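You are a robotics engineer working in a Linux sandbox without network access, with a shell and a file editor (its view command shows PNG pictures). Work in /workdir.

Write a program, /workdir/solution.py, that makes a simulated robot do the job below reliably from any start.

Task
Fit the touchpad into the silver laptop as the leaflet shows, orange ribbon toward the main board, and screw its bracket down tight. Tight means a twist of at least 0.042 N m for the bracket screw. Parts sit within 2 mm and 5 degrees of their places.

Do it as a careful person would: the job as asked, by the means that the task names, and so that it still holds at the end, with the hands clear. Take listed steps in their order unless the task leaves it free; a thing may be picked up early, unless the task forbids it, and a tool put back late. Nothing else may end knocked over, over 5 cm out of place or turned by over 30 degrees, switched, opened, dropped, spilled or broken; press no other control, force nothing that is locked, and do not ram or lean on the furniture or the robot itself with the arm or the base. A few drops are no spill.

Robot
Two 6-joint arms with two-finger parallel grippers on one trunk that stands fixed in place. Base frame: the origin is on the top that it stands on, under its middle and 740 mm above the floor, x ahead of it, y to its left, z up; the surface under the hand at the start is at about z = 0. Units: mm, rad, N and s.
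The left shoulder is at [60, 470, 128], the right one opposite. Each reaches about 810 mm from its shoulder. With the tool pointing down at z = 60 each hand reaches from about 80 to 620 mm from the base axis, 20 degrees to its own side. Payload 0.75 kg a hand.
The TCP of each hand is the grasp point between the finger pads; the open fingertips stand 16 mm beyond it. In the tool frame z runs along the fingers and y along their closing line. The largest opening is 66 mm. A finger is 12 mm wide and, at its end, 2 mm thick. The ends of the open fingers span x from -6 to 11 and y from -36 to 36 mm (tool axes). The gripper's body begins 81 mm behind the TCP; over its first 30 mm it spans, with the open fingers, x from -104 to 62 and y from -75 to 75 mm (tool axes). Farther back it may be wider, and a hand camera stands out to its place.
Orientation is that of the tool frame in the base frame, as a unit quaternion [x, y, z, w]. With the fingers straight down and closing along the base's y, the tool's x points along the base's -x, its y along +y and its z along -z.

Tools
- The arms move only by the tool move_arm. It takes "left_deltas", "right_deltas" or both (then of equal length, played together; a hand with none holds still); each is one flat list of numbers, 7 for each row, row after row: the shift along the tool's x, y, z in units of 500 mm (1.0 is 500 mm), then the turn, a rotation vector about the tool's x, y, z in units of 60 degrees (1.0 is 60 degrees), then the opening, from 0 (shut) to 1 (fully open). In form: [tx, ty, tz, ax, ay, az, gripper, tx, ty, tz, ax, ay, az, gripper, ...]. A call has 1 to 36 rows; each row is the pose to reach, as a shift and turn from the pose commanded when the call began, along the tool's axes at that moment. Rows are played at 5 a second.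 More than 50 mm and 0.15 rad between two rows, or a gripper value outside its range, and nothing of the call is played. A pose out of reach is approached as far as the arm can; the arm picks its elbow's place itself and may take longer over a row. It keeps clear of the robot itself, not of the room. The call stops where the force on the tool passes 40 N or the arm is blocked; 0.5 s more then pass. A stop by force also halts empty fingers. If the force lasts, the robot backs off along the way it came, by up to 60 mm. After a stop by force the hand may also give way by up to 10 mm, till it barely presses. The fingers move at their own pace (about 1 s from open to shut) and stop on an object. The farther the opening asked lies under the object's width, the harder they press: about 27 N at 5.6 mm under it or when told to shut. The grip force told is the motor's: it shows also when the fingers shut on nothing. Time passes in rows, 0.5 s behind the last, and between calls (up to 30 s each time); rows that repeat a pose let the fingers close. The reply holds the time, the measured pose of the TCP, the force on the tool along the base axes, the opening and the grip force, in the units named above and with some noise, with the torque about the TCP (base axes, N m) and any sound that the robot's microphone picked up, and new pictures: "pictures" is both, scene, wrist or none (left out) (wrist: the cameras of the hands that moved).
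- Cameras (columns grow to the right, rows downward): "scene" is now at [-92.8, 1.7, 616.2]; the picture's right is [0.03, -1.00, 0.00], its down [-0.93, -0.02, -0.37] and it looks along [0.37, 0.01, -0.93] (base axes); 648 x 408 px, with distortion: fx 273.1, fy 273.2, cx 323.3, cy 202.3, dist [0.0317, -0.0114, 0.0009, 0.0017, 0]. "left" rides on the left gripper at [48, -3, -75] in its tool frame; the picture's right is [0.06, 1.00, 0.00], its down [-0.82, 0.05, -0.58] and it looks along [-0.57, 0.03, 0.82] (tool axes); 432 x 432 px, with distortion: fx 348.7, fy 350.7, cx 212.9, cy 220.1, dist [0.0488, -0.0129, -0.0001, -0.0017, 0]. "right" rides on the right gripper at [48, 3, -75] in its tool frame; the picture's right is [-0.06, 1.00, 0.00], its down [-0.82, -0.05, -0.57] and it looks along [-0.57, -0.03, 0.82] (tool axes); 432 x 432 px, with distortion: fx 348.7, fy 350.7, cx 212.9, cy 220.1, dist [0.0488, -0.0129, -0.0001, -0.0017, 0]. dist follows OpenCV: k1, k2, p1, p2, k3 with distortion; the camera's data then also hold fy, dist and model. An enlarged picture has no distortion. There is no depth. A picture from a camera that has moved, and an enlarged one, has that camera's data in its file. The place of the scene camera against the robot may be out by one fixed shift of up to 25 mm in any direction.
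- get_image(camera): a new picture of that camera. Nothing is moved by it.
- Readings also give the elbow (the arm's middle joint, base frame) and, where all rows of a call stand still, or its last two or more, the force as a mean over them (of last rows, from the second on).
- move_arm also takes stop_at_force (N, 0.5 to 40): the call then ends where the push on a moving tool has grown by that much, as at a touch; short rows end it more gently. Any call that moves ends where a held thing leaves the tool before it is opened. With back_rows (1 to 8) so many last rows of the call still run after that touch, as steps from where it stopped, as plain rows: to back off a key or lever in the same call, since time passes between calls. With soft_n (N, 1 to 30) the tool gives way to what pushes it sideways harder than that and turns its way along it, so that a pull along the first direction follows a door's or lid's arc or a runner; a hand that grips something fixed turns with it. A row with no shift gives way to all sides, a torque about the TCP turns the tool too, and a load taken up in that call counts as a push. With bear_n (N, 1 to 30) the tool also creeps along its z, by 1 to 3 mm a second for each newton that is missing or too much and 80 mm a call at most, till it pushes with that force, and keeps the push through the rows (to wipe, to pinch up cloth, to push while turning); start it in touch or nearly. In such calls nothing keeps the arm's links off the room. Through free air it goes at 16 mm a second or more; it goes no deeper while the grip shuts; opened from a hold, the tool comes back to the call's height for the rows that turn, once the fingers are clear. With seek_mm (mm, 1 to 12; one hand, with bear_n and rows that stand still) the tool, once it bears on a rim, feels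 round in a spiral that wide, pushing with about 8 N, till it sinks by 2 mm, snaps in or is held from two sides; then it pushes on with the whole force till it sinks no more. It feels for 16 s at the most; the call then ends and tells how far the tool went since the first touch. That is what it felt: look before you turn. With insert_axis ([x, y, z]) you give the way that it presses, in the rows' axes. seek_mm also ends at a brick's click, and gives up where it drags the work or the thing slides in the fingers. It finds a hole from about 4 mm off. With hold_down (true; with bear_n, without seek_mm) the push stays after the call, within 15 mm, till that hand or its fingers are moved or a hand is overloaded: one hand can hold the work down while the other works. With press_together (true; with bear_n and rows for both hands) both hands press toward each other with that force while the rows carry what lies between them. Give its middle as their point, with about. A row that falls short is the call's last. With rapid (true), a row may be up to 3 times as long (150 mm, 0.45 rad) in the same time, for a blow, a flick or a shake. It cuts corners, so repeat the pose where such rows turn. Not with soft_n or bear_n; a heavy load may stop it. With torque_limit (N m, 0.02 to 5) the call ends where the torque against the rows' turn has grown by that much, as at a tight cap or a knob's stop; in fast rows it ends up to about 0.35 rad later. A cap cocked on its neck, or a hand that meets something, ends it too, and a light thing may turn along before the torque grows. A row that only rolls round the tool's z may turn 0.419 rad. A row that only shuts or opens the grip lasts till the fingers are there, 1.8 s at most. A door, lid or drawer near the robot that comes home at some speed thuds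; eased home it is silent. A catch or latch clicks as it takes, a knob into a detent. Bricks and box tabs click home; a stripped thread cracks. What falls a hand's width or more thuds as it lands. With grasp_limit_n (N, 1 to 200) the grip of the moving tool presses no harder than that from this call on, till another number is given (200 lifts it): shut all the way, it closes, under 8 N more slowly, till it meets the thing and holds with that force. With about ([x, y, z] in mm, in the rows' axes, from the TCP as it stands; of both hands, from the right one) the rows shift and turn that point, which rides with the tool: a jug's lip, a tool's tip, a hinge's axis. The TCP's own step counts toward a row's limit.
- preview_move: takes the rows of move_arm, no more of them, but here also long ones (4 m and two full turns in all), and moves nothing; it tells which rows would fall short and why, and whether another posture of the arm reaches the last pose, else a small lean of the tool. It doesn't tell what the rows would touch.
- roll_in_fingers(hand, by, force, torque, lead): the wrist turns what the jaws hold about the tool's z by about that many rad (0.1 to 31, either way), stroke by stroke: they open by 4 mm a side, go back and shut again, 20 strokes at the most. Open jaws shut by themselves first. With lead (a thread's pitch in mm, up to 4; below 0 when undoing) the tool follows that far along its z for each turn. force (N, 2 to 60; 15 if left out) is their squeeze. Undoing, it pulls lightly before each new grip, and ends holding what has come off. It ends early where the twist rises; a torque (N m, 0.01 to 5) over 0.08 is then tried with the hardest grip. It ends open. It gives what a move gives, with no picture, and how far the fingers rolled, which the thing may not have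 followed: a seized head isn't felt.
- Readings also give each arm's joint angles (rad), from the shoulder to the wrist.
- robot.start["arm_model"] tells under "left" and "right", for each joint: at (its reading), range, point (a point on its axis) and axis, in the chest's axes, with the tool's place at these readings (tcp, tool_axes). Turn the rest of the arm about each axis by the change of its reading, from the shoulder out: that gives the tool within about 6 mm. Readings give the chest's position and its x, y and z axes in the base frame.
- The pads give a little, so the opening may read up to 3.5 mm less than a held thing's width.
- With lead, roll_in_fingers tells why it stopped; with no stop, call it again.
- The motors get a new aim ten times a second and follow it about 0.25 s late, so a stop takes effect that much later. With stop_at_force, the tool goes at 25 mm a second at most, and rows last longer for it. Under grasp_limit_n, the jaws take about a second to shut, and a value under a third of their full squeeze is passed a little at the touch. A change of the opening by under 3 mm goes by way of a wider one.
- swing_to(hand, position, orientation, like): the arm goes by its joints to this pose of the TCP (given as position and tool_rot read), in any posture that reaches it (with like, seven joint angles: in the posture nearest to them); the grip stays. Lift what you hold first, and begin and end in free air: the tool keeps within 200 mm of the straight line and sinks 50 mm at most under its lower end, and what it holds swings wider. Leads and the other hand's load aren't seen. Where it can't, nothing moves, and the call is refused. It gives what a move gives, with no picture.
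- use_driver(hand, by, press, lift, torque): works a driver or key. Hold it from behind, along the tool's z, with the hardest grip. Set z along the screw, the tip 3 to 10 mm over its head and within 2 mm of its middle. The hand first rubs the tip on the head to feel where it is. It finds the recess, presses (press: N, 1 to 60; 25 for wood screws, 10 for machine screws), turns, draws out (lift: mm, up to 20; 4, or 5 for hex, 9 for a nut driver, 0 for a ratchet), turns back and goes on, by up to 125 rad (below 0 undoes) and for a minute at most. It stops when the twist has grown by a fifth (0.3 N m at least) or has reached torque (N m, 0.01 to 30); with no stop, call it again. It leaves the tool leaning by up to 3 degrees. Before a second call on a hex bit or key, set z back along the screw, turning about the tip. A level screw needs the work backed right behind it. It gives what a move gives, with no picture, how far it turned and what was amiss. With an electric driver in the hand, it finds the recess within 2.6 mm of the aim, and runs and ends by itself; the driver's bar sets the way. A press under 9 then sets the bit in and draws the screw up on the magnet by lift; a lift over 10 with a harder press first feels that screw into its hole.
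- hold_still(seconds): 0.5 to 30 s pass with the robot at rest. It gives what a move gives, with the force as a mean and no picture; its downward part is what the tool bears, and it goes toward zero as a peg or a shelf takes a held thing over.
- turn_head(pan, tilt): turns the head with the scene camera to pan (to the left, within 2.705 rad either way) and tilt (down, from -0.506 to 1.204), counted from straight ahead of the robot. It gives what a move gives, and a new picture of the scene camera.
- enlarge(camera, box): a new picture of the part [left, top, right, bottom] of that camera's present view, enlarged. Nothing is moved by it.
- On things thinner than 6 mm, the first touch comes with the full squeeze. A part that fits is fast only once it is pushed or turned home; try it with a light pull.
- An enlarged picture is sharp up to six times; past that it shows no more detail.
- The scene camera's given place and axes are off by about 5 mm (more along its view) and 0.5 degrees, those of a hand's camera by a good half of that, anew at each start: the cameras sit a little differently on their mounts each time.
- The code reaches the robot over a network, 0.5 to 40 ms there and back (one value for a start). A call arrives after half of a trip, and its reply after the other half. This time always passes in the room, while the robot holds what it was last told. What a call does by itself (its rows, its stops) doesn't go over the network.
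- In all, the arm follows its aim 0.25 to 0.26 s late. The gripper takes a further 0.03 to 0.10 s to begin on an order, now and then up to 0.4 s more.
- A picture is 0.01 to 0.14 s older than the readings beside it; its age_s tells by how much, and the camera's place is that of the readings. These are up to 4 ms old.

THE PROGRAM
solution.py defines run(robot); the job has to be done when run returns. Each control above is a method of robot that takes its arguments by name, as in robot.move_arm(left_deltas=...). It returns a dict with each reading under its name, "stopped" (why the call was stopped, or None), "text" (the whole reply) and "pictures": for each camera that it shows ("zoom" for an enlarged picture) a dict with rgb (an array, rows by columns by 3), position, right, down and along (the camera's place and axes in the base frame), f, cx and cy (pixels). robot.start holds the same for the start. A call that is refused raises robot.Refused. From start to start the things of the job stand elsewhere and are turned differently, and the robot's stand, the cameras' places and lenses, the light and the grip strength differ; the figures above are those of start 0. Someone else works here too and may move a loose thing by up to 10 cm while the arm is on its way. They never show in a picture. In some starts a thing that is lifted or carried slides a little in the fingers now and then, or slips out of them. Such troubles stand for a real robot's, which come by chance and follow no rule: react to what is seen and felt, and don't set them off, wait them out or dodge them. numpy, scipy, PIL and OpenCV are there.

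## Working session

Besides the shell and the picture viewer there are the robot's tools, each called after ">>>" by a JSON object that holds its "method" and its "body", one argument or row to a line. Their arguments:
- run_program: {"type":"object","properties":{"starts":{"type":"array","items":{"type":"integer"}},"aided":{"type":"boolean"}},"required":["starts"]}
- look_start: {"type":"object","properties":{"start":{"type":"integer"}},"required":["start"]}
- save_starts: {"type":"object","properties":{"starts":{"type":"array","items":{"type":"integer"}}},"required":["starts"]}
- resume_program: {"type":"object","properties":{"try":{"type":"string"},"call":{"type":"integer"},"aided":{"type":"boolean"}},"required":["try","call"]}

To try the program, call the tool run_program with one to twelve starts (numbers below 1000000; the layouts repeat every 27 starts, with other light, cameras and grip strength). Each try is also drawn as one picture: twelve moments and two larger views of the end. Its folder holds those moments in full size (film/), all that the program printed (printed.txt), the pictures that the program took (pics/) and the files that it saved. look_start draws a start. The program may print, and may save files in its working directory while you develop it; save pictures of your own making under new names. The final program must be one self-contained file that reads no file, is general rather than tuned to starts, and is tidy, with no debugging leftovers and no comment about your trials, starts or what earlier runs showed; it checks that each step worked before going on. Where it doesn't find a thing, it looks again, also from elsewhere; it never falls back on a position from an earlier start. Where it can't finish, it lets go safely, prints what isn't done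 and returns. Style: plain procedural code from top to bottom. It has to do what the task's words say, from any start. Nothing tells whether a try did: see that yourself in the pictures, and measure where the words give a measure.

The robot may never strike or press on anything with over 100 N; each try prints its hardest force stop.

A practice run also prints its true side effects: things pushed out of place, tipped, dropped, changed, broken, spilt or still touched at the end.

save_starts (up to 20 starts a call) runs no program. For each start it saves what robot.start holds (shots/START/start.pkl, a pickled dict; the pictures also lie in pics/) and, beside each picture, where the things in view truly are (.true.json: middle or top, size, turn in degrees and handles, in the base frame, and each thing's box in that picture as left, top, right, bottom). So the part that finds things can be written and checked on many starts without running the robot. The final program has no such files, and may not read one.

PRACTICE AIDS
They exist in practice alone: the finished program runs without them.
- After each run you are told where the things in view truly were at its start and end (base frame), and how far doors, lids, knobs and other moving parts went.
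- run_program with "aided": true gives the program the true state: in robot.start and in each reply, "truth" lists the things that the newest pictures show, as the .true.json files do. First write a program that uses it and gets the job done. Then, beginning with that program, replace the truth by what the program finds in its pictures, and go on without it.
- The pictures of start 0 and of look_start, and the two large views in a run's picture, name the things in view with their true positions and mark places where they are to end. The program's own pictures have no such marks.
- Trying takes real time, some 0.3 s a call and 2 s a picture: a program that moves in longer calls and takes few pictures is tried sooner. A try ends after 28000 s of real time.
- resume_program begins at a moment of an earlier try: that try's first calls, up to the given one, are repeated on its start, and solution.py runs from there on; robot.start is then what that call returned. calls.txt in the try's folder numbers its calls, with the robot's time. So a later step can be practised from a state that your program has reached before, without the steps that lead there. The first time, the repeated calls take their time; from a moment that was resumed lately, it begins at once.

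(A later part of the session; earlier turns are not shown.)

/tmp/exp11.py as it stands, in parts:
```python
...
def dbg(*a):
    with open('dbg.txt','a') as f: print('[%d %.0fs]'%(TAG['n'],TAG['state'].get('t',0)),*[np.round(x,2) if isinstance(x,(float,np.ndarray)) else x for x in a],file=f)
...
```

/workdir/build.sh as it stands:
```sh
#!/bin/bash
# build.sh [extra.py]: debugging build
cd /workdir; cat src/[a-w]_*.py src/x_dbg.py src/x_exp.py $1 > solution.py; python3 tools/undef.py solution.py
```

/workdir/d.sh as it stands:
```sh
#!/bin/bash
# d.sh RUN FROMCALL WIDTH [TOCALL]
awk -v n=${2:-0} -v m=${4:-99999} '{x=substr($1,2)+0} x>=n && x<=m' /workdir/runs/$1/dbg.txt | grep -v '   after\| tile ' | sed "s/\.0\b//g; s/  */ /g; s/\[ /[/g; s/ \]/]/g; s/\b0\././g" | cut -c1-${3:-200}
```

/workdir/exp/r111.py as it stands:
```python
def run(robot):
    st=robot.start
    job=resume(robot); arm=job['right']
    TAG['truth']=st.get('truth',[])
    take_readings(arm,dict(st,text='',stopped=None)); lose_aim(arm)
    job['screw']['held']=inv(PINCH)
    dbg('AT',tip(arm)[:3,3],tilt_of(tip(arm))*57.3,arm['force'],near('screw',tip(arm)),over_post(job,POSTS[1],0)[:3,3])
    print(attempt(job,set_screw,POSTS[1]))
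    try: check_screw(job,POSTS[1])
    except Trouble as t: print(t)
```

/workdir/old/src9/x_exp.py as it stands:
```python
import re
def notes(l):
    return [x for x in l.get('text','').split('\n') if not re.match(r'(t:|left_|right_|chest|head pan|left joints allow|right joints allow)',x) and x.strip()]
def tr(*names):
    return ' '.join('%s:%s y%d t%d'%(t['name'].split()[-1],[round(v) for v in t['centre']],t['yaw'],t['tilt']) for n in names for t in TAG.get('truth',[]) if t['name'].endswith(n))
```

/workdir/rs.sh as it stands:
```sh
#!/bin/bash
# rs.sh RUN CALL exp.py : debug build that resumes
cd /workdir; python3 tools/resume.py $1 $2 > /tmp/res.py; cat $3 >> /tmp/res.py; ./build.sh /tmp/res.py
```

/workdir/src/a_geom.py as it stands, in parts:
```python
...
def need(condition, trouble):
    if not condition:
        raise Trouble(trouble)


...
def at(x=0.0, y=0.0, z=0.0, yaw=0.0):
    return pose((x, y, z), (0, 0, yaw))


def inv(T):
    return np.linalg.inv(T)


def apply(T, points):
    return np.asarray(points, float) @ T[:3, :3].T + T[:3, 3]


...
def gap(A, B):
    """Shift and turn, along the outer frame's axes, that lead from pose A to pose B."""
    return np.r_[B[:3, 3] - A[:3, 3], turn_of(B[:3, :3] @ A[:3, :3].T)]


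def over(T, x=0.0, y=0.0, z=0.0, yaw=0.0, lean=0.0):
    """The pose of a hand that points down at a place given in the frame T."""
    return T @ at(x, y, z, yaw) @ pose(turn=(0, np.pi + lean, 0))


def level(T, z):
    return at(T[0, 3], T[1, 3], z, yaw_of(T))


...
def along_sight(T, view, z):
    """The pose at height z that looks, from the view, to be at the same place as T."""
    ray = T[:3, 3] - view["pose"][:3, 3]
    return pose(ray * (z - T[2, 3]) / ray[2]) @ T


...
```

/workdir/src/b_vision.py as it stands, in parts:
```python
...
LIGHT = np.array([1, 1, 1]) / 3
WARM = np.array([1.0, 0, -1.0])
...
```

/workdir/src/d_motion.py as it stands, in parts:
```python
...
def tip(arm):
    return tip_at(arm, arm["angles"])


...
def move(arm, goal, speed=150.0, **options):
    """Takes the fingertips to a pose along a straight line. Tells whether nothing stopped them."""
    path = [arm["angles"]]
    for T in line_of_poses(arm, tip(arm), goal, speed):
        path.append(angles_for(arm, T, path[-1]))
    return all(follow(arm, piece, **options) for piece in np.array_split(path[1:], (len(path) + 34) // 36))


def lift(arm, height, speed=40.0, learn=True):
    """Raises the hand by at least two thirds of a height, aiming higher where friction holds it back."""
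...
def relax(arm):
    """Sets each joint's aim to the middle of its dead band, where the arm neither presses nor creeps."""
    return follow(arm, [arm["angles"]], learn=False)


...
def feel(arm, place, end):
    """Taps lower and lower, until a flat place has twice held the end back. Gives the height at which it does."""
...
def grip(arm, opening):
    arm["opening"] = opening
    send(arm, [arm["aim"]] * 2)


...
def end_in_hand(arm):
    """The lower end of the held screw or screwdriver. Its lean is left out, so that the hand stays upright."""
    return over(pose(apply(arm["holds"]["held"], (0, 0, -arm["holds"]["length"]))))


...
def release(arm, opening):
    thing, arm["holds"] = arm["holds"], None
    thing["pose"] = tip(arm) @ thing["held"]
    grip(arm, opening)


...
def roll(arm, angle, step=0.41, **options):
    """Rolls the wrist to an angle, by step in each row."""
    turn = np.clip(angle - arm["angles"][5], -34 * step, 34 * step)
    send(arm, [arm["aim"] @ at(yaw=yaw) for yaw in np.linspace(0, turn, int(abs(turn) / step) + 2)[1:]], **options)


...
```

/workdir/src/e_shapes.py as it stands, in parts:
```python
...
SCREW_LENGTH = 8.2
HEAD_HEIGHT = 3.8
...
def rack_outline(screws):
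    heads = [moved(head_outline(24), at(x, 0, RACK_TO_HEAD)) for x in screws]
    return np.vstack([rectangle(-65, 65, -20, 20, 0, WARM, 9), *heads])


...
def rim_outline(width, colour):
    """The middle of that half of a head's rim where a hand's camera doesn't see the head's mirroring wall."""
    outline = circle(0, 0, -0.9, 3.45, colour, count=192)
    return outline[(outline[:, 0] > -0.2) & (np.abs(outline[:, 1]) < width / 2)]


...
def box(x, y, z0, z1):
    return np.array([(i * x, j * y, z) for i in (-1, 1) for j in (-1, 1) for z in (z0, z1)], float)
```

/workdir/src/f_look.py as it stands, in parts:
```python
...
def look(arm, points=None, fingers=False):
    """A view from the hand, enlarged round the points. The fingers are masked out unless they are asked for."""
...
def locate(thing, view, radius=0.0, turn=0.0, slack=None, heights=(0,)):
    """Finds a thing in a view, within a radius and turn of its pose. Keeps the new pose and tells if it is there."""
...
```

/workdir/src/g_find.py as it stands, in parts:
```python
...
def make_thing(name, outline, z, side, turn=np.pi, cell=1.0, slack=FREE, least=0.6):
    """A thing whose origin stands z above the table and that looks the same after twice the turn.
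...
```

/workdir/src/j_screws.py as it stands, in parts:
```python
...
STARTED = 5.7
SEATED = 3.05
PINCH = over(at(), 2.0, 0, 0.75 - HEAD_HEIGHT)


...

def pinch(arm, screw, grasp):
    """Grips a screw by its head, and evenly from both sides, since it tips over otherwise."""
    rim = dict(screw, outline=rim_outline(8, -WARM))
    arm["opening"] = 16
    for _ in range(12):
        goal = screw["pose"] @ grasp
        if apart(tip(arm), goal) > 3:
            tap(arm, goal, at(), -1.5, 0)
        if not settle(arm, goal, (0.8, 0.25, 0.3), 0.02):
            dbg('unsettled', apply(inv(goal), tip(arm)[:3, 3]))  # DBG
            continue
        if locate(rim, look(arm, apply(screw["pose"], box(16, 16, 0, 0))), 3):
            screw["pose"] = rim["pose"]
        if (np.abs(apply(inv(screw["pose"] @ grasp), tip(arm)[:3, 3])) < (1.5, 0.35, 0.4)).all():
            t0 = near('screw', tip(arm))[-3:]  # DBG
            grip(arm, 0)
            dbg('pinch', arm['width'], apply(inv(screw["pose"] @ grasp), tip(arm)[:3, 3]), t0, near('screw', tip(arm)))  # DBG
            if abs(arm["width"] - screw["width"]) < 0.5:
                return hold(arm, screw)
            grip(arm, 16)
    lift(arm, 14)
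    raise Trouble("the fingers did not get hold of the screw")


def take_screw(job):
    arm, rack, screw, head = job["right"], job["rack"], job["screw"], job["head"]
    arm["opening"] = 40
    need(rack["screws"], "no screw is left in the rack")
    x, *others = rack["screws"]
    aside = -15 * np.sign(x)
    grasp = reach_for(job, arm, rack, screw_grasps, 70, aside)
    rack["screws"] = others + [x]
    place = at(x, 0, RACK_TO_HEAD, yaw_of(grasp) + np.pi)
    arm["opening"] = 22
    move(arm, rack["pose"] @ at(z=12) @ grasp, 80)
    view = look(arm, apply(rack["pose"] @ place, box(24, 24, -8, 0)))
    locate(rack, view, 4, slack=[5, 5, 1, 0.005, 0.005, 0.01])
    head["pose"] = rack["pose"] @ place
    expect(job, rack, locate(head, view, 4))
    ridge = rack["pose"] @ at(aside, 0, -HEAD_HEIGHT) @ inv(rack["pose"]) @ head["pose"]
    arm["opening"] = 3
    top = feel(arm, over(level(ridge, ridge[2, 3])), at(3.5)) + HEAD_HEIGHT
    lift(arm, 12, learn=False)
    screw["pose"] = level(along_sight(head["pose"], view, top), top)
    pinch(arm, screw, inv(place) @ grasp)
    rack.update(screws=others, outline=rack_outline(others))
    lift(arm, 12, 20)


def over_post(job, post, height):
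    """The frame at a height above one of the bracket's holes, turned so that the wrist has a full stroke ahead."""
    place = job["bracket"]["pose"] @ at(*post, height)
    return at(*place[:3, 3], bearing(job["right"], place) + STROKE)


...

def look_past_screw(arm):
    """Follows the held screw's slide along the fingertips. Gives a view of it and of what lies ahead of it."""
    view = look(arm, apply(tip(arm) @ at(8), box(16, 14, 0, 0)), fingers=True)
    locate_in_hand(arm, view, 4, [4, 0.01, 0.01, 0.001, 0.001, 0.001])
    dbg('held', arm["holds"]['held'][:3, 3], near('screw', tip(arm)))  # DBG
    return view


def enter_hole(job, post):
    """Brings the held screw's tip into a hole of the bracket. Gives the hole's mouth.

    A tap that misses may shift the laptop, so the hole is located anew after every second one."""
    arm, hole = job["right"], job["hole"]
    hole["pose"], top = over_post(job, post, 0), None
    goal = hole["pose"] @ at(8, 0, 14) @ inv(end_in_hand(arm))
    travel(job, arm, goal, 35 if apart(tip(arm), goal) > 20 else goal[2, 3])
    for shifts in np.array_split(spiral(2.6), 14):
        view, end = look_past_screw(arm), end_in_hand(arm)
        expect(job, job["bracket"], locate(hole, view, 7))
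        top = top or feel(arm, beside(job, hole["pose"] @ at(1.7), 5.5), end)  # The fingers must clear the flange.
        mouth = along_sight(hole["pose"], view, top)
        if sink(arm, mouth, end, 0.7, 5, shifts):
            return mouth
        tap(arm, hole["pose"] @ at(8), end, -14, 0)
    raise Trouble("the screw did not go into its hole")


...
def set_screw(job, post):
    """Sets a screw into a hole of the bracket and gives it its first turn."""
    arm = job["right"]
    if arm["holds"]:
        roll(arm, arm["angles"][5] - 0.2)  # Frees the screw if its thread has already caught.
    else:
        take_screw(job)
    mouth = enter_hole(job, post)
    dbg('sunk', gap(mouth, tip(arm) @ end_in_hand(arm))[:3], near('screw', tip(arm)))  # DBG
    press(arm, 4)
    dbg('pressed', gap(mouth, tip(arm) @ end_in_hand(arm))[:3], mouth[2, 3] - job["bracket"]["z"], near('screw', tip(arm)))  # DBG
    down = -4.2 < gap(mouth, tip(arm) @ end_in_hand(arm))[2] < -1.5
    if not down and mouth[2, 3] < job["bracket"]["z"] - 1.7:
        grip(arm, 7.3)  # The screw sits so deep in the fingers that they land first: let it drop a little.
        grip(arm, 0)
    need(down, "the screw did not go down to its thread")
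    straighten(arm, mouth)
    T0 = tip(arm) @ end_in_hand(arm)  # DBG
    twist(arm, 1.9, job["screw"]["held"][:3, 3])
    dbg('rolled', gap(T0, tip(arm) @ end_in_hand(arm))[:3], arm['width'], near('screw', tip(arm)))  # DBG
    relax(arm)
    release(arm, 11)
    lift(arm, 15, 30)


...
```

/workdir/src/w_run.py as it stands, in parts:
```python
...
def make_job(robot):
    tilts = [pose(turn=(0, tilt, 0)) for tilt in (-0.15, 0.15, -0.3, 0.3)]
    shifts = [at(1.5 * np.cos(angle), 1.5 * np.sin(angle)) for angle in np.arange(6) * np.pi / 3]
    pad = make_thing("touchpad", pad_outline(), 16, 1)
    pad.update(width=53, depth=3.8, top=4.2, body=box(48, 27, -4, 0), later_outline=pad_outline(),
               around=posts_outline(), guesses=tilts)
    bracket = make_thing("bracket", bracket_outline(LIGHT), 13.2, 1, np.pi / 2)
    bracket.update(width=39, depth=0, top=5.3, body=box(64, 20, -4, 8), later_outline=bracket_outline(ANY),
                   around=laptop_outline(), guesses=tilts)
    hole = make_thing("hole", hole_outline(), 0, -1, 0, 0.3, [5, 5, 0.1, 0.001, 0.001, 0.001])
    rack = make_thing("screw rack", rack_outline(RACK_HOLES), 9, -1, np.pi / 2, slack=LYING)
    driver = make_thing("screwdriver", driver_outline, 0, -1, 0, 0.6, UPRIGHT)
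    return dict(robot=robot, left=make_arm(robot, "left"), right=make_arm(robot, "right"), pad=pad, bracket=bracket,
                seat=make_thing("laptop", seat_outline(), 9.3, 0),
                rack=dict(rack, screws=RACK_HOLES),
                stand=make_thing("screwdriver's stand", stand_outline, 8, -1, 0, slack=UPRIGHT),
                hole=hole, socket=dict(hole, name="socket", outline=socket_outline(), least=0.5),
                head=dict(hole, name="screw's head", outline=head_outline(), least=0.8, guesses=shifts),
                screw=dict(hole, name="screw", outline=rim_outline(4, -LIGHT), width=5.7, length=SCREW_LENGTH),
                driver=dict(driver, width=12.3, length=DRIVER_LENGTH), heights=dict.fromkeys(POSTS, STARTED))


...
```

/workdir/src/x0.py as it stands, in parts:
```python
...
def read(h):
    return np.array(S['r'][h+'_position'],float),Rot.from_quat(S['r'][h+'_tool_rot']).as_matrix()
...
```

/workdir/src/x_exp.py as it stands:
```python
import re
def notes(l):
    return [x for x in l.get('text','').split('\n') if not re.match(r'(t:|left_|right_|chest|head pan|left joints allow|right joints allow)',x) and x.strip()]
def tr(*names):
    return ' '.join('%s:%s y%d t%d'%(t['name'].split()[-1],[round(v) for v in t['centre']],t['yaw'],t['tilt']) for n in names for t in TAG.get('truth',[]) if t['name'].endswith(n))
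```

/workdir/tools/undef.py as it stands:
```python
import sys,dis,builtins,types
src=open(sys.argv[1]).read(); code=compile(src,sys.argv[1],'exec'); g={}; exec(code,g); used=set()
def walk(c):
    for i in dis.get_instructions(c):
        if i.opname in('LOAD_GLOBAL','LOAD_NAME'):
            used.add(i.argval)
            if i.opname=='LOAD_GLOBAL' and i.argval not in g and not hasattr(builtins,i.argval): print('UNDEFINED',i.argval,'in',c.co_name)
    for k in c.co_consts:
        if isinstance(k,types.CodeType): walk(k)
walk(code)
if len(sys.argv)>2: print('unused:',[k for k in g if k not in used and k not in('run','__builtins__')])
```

View /tmp/a.png

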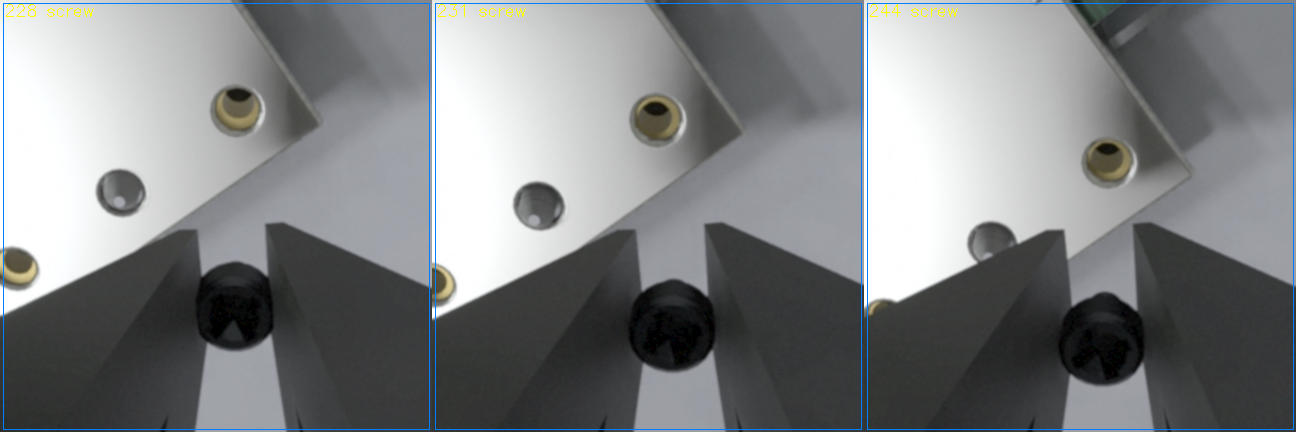

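```bash
cd /workdir; cat tools/ed.py; python3 - <<'E'
p='src/j_screws.py'; s=open(p).read()
def sub(a,b):
    global s
    assert s.count(a)==1,(a,s.count(a)); s=s.replace(a,b)
sub('''SEATED = 3.05
''','''SEATED = 3.05
SLID_UP = 2.8
''')
sub('''def pinch(arm, screw, grasp):
    """Grips a screw by its head, and evenly from both sides, since it tips over otherwise."""
    rim = dict(screw, outline=rim_outline(8, -WARM))
''','''def pinch(arm, screw, grasp, colour):
    """Grips a screw by its head, and evenly from both sides, since it tips over otherwise."""
    rim = dict(screw, outline=rim_outline(8, colour))
''')
sub('''def take_screw(job):
''','''def feel_under_screw(job, view, ground, height):
    """Completes the place of a screw seen in the view: its head is at a height above a ground that can be felt."""
    arm = job["right"]
    arm["opening"] = 3
    top = feel(arm, over(level(ground, ground[2, 3])), at(3.5)) + height
    lift(arm, 12, learn=False)
    job["screw"]["pose"] = level(along_sight(job["head"]["pose"], view, top), top)


def take_screw(job):
''')
sub('''    arm["opening"] = 3
    top = feel(arm, over(level(ridge, ridge[2, 3])), at(3.5)) + HEAD_HEIGHT
    lift(arm, 12, learn=False)
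    screw["pose"] = level(along_sight(head["pose"], view, top), top)
    pinch(arm, screw, inv(place) @ grasp)
    rack.update(screws=others, outline=rack_outline(others))
''','''    feel_under_screw(job, view, ridge, HEAD_HEIGHT)
    pinch(arm, screw, inv(place) @ grasp, -WARM)
    rack.update(screws=others, outline=rack_outline(others))
    screw["lowest"] = job["bracket"]["z"] - SLID_UP
''')
sub('''def look_past_screw(arm):
''','''def on_floor(job, post, side):
    """A place on the laptop's plain floor, beyond that end of the bracket where the post is."""
    return over_post(job, (1.5 * post[0], 9 * side), -job["bracket"]["top"])


def stand_screw(job, post):
    """Stands the held screw on its end beside the bracket, and lets go of it."""
    arm, place = job["right"], on_floor(job, post, 1)
    lift(arm, 15)
    move(arm, place @ at(z=20) @ inv(end_in_hand(arm)))
    feel(arm, place, end_in_hand(arm))
    relax(arm)
    release(arm, 22)
    job["screw"]["standing"] = True


def retake_screw(job, post):
    arm, screw, head = job["right"], job["screw"], job["head"]
    head["pose"] = on_floor(job, post, 1) @ at(z=SCREW_LENGTH)
    lift(arm, 15, 30)
    move(arm, head["pose"] @ at(z=12) @ PINCH, 80)
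    view = look(arm, apply(head["pose"], box(24, 24, -8, 0)))
    need(locate(head, view, 6), "the screw that was put down does not stand upright")
    feel_under_screw(job, view, on_floor(job, post, -1), SCREW_LENGTH)
    pinch(arm, screw, PINCH, -LIGHT)
    screw.update(standing=False, lowest=screw["pose"][2, 3] - SCREW_LENGTH + job["bracket"]["top"] - SLID_UP)
    dbg('RETAKEN', screw['lowest'] + SLID_UP - job['bracket']['z'])  # DBG
    lift(arm, 12, 20)


def look_past_screw(arm):
''')
sub('''        mouth = along_sight(hole["pose"], view, top)
''','''        need(top > job["screw"]["lowest"], "the screw has slid up between the fingers")
        mouth = along_sight(hole["pose"], view, top)
''')
sub('''    """Sets a screw into a hole of the bracket and gives it its first turn."""
    arm = job["right"]
    if arm["holds"]:
        roll(arm, arm["angles"][5] - 0.2)  # Frees the screw if its thread has already caught.
    else:
        take_screw(job)
''','''    """Sets a screw into a hole of the bracket and gives it its first turn.

    If the hand has come down too low with it, it has slid up between the fingers, and is put down and taken anew."""
    arm, screw = job["right"], job["screw"]
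    if arm["holds"]:
        slid = (tip(arm) @ end_in_hand(arm))[2, 3] <= screw["lowest"]
        roll(arm, arm["angles"][5] - 0.2)  # Frees the screw if its thread has already caught.
        if slid:
            stand_screw(job, post)
    if screw["standing"]:
        retake_screw(job, post)
    elif not arm["holds"]:
        take_screw(job)
''')
sub('''    down = -4.2 < gap(mouth, tip(arm) @ end_in_hand(arm))[2] < -1.5
    if not down and mouth[2, 3] < job["bracket"]["z"] - 1.7:
        grip(arm, 7.3)  # The screw sits so deep in the fingers that they land first: let it drop a little.
        grip(arm, 0)
    need(down, "the screw did not go down to its thread")
''','''    need(-3.8 < gap(mouth, tip(arm) @ end_in_hand(arm))[2] < -1.5, "the screw did not come to rest on its thread")
''')
sub('''job["screw"]["held"][:3, 3])''','''screw["held"][:3, 3])''')
open(p,'w').write(s)
p='src/w_run.py'; s=open(p).read()
sub('''                screw=dict(hole, name="screw", outline=rim_outline(4, -LIGHT), width=5.7, length=SCREW_LENGTH),
''','''                screw=dict(screw, width=5.7, length=SCREW_LENGTH, standing=False),
''')
sub('''    rack = make_thing("screw rack"''','''    screw = dict(hole, name="screw", outline=rim_outline(4, -LIGHT))
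    rack = make_thing("screw rack"''')
open(p,'w').write(s)
E
./rs.sh 084_start111 227 exp/r111.py; ./d.sh 082_start97 305 170 345
```

```text
def sub(f,*pairs):
    f='/workdir/src/'+f if not f.startswith('/') else f
    s=open(f).read()
    for a,b in zip(pairs[::2],pairs[1::2]):
        assert s.count(a)==1,(s.count(a),a)
        s=s.replace(a,b)
    open(f,'w').write(s)
def redef(f,name,text):
    import re
    f='/workdir/src/'+f; s=open(f).read(); a=s.index('def '+name+'(')
    m=re.search(r'\n(?=[^\s)])',s[a:]); b=a+m.end() if m else len(s)
    open(f,'w').write(s[:a]+(text.strip('\n')+'\n\n\n' if text else '')+s[b:])
[307 325s] locate screw .82 .9 [-.21 -.17 .04 -. -. .] @ [168.49 -243.72 17.43]
[308 326s] pinch 5.6 [.09 -.22 -.31] t0 [173, -259, 15] y-85 t0
[315 338s] locate screw 1 1 [-.33 -.62 .01 . .01 -.] @ [145.05 96.5 36.7]
[315 338s] held [1.23 -. -2.72] [153, 84, 36] y83 t3
[315 338s] locate hole .8 1 [-1.42 -1.25 .01 -. . .] @ [146.14 101.68 14.61]
[316 341s] tap -4 [-.3 -1.26 4.] -.9 .5
[317 343s] tap 1 [-.14 -.16 -1.52] 0 .01
[318 346s] tap 3.12 [.38 .19 -1.59] -.1 .12
[319 348s] tap 3.19 [.47 -.03 -2.58] -.1 .15
[320 351s] tap 4.18 [.13 -.14 -3.11] .5 .03
[321 353s] tap 4.71 [.37 .44 -3.09] 2.4 .19
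[322 356s] tap 1.9 [-.41 -.39 -1.06] 1.2 .18
[322 356s] sunk [-.41 -.39 -1.06] [153, 88, 18] y83 t1
[323 357s] pressed [-.31 -.35 -1.14] -3.07 [153, 88, 18] y83 t1
[325 359s] TROUBLE set_screw the screw did not go down to its thread
[331 363s] locate screw 1 1 [-.35 -.66 .01 . . -.] @ [144.38 96.28 36.21]
[331 363s] held [.49 -. -2.73] [152, 84, 35] y75 t2
[331 363s] locate hole .8 .85 [-3.57 -4.31 .01 -. . .] @ [143.99 98.62 14.61]
[332 365s] tap -4 [.73 1.13 13.03] .1 1.58
[333 368s] tap -4 [.88 .78 5.93] -.8 .31
[334 370s] tap -4 [-.17 -.18 4.4] -.4 .2
[335 373s] tap 1 [.12 -.44 .08] -.9 .65
[336 376s] tap 1.52 [-.12 .58 -.22] .1 .82
[337 378s] tap 1.82 [.32 .6 -1.04] .2 .88
[338 380s] tap 2.64 [.22 -.61 -2.2] -1.2 1.1
[339 383s] tap 3.8 [-.12 .1 -1.95] .2 1.13
[340 386s] tap 3.55 [.1 -.21 -2.04] -.1 1.05
[341 388s] tap 1.9 [-.28 -.26 -1.89] -.5 .95
[341 388s] sunk [-.28 -.26 -1.89] [151, 85, 17] y76 t0
[342 389s] pressed [-.28 -.11 -2.01] -2.03 [151, 85, 17] y76 t0
[344 390s] locate screw 1 1 [-.33 -.6 .02 . . -.] @ [143.14 97.47 18.68]
[344 390s] held [-.2 -. -2.74] [151, 85, 17] y76 t0
[345 398s] rolled [2.61 .92 -.27] 5.6 [150, 85, 17] y-180 t0
```

>>> {"method": "resume_program", "body": {
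  "try": "083_start111",
  "call": 284,
  "aided": true
}}

```text
start 111: the program crashed; ended at 282 s after 0 calls; force stops 0; side effects: tp screw is still touched; picture: runs/088_start111/film.png
truly, at the start (base frame, mm): green touchpad middle [266.0, 362.0, 14.0], turned -85.0 degrees; touchpad bracket middle [176.0, 359.0, 16.0], turned -90.0 degrees; small screwdriver middle [326.0, -292.0, 76.0], turned -93.0 degrees; leaflet middle [496.0, -5.0, 133.0], turned -94.0 degrees; screwdriver stand middle [326.0, -292.0, 23.0], turned -93.0 degrees; silver laptop middle [208.0, 30.0, 10.0], turned -90.0 degrees; duct tape middle [530.0, -390.0, 24.0], turned -90.0 degrees; screw rack middle [87.0, -260.0, 7.0], turned -62.0 degrees; parts board middle [221.0, 361.0, 6.0], turned -88.0 degrees; mug middle [520.0, 430.0, 48.0], turned 60.0 degrees; blue drive carton middle [250.0, -560.0, 9.0], turned -95.0 degrees
truly, at the end (base frame, mm): green touchpad middle [139.0, 29.0, 11.0], turned -90.0 degrees; touchpad bracket middle [139.0, 30.0, 18.0], turned -90.0 degrees; bracket screw middle [147.0, -35.0, 37.0], turned 76.0 degrees; silver laptop middle [208.0, 30.0, 10.0], turned -90.0 degrees; screw rack middle [87.0, -259.0, 7.0], turned -63.0 degrees; parts board middle [221.0, 361.0, 6.0], turned -88.0 degrees; small screwdriver middle [326.0, -292.0, 76.0], turned -93.0 degrees; leaflet middle [496.0, -5.0, 133.0], turned -94.0 degrees; mug middle [520.0, 430.0, 48.0], turned 60.0 degrees
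Traceback (most recent call last):
  File "solution.py", line 1694, in run
    print(attempt(job,set_screw,POSTS[1]))
          ~~~~~~~^^^^^^^^^^^^^^^^^^^^^^^^
  File "solution.py", line 1584, in attempt
    step(job, *arguments)
    ~~~~^^^^^^^^^^^^^^^^^
  File "solution.py", line 1287, in set_screw
    slid = (tip(arm) @ end_in_hand(arm))[2, 3] <= screw["lowest"]
                                                  ~~~~~^^^^^^^^^^
KeyError: 'lowest'
```

```bash
cd /workdir; sed -i "s/    job\['screw'\]\['held'\]=inv(PINCH)/    job['screw'].update(held=inv(PINCH),lowest=job['bracket']['z']-SLID_UP)/" exp/r111.py; ./rs.sh 084_start111 227 exp/r111.py
```

```text
(no output)
```

>>> {"method": "resume_program", "body": {
  "try": "083_start111",
  "call": 284,
  "aided": true
}}

```text
start 111: the program ran to its end; ended at 395 s after 69 calls; force stops 0; side effects: none; picture: runs/089_start111/film.png
truly, at the start (base frame, mm): green touchpad middle [266.0, 362.0, 14.0], turned -85.0 degrees; touchpad bracket middle [176.0, 359.0, 16.0], turned -90.0 degrees; small screwdriver middle [326.0, -292.0, 76.0], turned -93.0 degrees; leaflet middle [496.0, -5.0, 133.0], turned -94.0 degrees; screwdriver stand middle [326.0, -292.0, 23.0], turned -93.0 degrees; silver laptop middle [208.0, 30.0, 10.0], turned -90.0 degrees; duct tape middle [530.0, -390.0, 24.0], turned -90.0 degrees; screw rack middle [87.0, -260.0, 7.0], turned -62.0 degrees; parts board middle [221.0, 361.0, 6.0], turned -88.0 degrees; mug middle [520.0, 430.0, 48.0], turned 60.0 degrees; blue drive carton middle [250.0, -560.0, 9.0], turned -95.0 degrees
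truly, at the end (base frame, mm): green touchpad middle [139.0, 29.0, 11.0], turned -90.0 degrees; touchpad bracket middle [139.0, 29.0, 18.0], turned -90.0 degrees; bracket screw middle [124.0, 87.0, 17.0], turned -170.0 degrees; bracket screw middle [153.0, -29.0, 17.0], turned -178.0 degrees; silver laptop middle [208.0, 29.0, 10.0], turned -90.0 degrees; screw rack middle [87.0, -259.0, 7.0], turned -63.0 degrees; parts board middle [221.0, 361.0, 6.0], turned -88.0 degrees; screwdriver stand middle [326.0, -292.0, 23.0], turned -93.0 degrees; small screwdriver middle [326.0, -292.0, 76.0], turned -93.0 degrees; leaflet middle [496.0, -5.0, 133.0], turned -94.0 degrees; mug middle [520.0, 430.0, 48.0], turned 60.0 degrees
Trouble: the screw has slid up between the fingers.
None
```

```bash
cd /workdir; ./d.sh 089_start111 0 170 | head -70
```

```text
[227 282s] AT [155.16 -36.58 33.2] .5 [.3 2.4 2.4] [147, -35, 37] y76 t1 [162.99 -28.62 14.6]
[231 285s] locate screw 1 .19 [-.48 -.76 . . . -.] @ [158.34 -37.12 36.05]
[231 285s] locate screw .91 1 [-1.54 -1.88 .01 . . -.] @ [157.28 -38.24 36.05]
[231 285s] held [-.41 -.3 -3.05] [150, -37, 37] y76 t1
[231 285s] locate hole .79 .9 [-.34 1.05 -.01 . -. -.] @ [162.65 -27.57 14.59]
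[232 288s] tap -4 [-1.32 -1.03 2.08] 2.7 .49
[233 290s] tap -4 [-.51 -1.37 2.82] 3.3 .43
[234 293s] tap -4 [.26 .35 3.72] 4 .17
[235 295s] tap 1 [.76 .11 -.98] 2.2 .35
[236 298s] tap 2.58 [-.36 -1.04 -3.43] 2.1 .31
[237 300s] tap 5.03 [-.1 .37 -4.94] 7.8 .15
[238 303s] tap 6.54 [.08 .66 -4.94] 9.1 .25
[239 305s] tap 6.54 [.15 .2 -4.91] 10 .26
[239 305s] TROUBLE set_screw the screw has slid up between the fingers
[241 307s] SHORT LIFT 15 9.77
[244 312s] tap -4 [.3 1.57 7.16] 3.2 .51
[245 315s] tap -4 [.05 .7 4.95] 3.6 .1
[246 317s] tap 1 [-.34 -.93 -1.23] 3.5 .27
[247 320s] tap 2.83 [-.61 -.97 -2.43] 3.6 .05
[248 322s] tap 4.03 [-.45 .11 -3.93] 4.2 .15
[249 325s] tap 5.53 [-1.15 -.73 -5.03] 3.1 .07
[250 327s] tap 6.63 [.33 .51 -5.46] 9.6 .42
[251 330s] tap 7.06 [.01 .24 -5.39] 7.8 .31
[257 335s] locate screw's head .83 1 [1.8 1.9 -.01 -. . -.] @ [159.68 -55.71 17.49]
[258 337s] tap -4 [-1.44 .39 6.96] 4.1 .23
[259 340s] tap -4 [.14 -1.02 4.35] 3.6 .41
[260 342s] tap 1 [.6 .42 -.46] 7.4 .61
[261 345s] tap 2.06 [.97 .86 -.51] 9 .45
[262 347s] tap 2.11 [.26 -.13 -.58] 9.8 .08
[264 351s] tap -1.5 [.79 .43 2.32] 3.5 .41
[275 358s] locate screw .89 .97 [. .07 -.05 -. -. .] @ [159.52 -55.84 16.87]
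[276 360s] pinch 5.3 [.15 .05 -.44] t0 [150, -57, 13] y78 t0
[276 360s] RETAKEN -.63
[281 363s] locate screw 1 1 [.05 .08 . -. -. -.] @ [159.34 -35.72 38.55]
[281 363s] held [1.96 -. -2.6] [150, -37, 34] y79 t0
[281 363s] locate hole .79 .9 [-.17 1.15 -. -. -. -.] @ [162.82 -27.47 14.6]
[282 366s] tap -4 [-1.4 .58 4.83] 3.3 .14
[283 368s] tap -4 [.4 -.24 4.68] 2.8 .17
[284 371s] tap 1 [.44 .14 .35] 7.9 .18
[285 374s] tap 1.25 [.15 .2 .36] 9.8 .23
[286 376s] tap 1.9 [-.55 -.42 -2.24] 8.2 .45
[286 376s] sunk [-.55 -.42 -2.24] [153, -29, 17] y81 t0
[287 377s] pressed [-.47 -.39 -2.35] .36 [153, -29, 17] y82 t0
[289 378s] locate screw 1 1 [.01 .02 -. . -. .] @ [162.47 -27.68 20.81]
[289 378s] held [1.98 -. -2.6] [153, -29, 17] y82 t0
[290 386s] rolled [.02 .11 -.2] 5.3 [153, -29, 17] y-178 t0
[296 395s] locate bracket .35 .93 [-.27 1.18 .04 .27 .02 .27] @ [148.79 30.59 14.64]
[296 395s] locate screw's head .75 .95 [-.4 -.21 -.01 . . -.] @ [162.6 -27.58 20.29]
[296 395s] STARTED [-.4 -.21] [153, -29, 17] y-178 t0
```

```bash
cd /workdir; cat exp/half.py; cat exp/half.py > exp/regrip.py; cat >> exp/regrip.py <<'E'

_take_screw=take_screw
def take_screw(job):
    _take_screw(job); job['screw']['lowest']=99
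E
./build.sh exp/regrip.py
```

```text
def drive_screw(job,post): pass
def put_driver_back(job): pass
```

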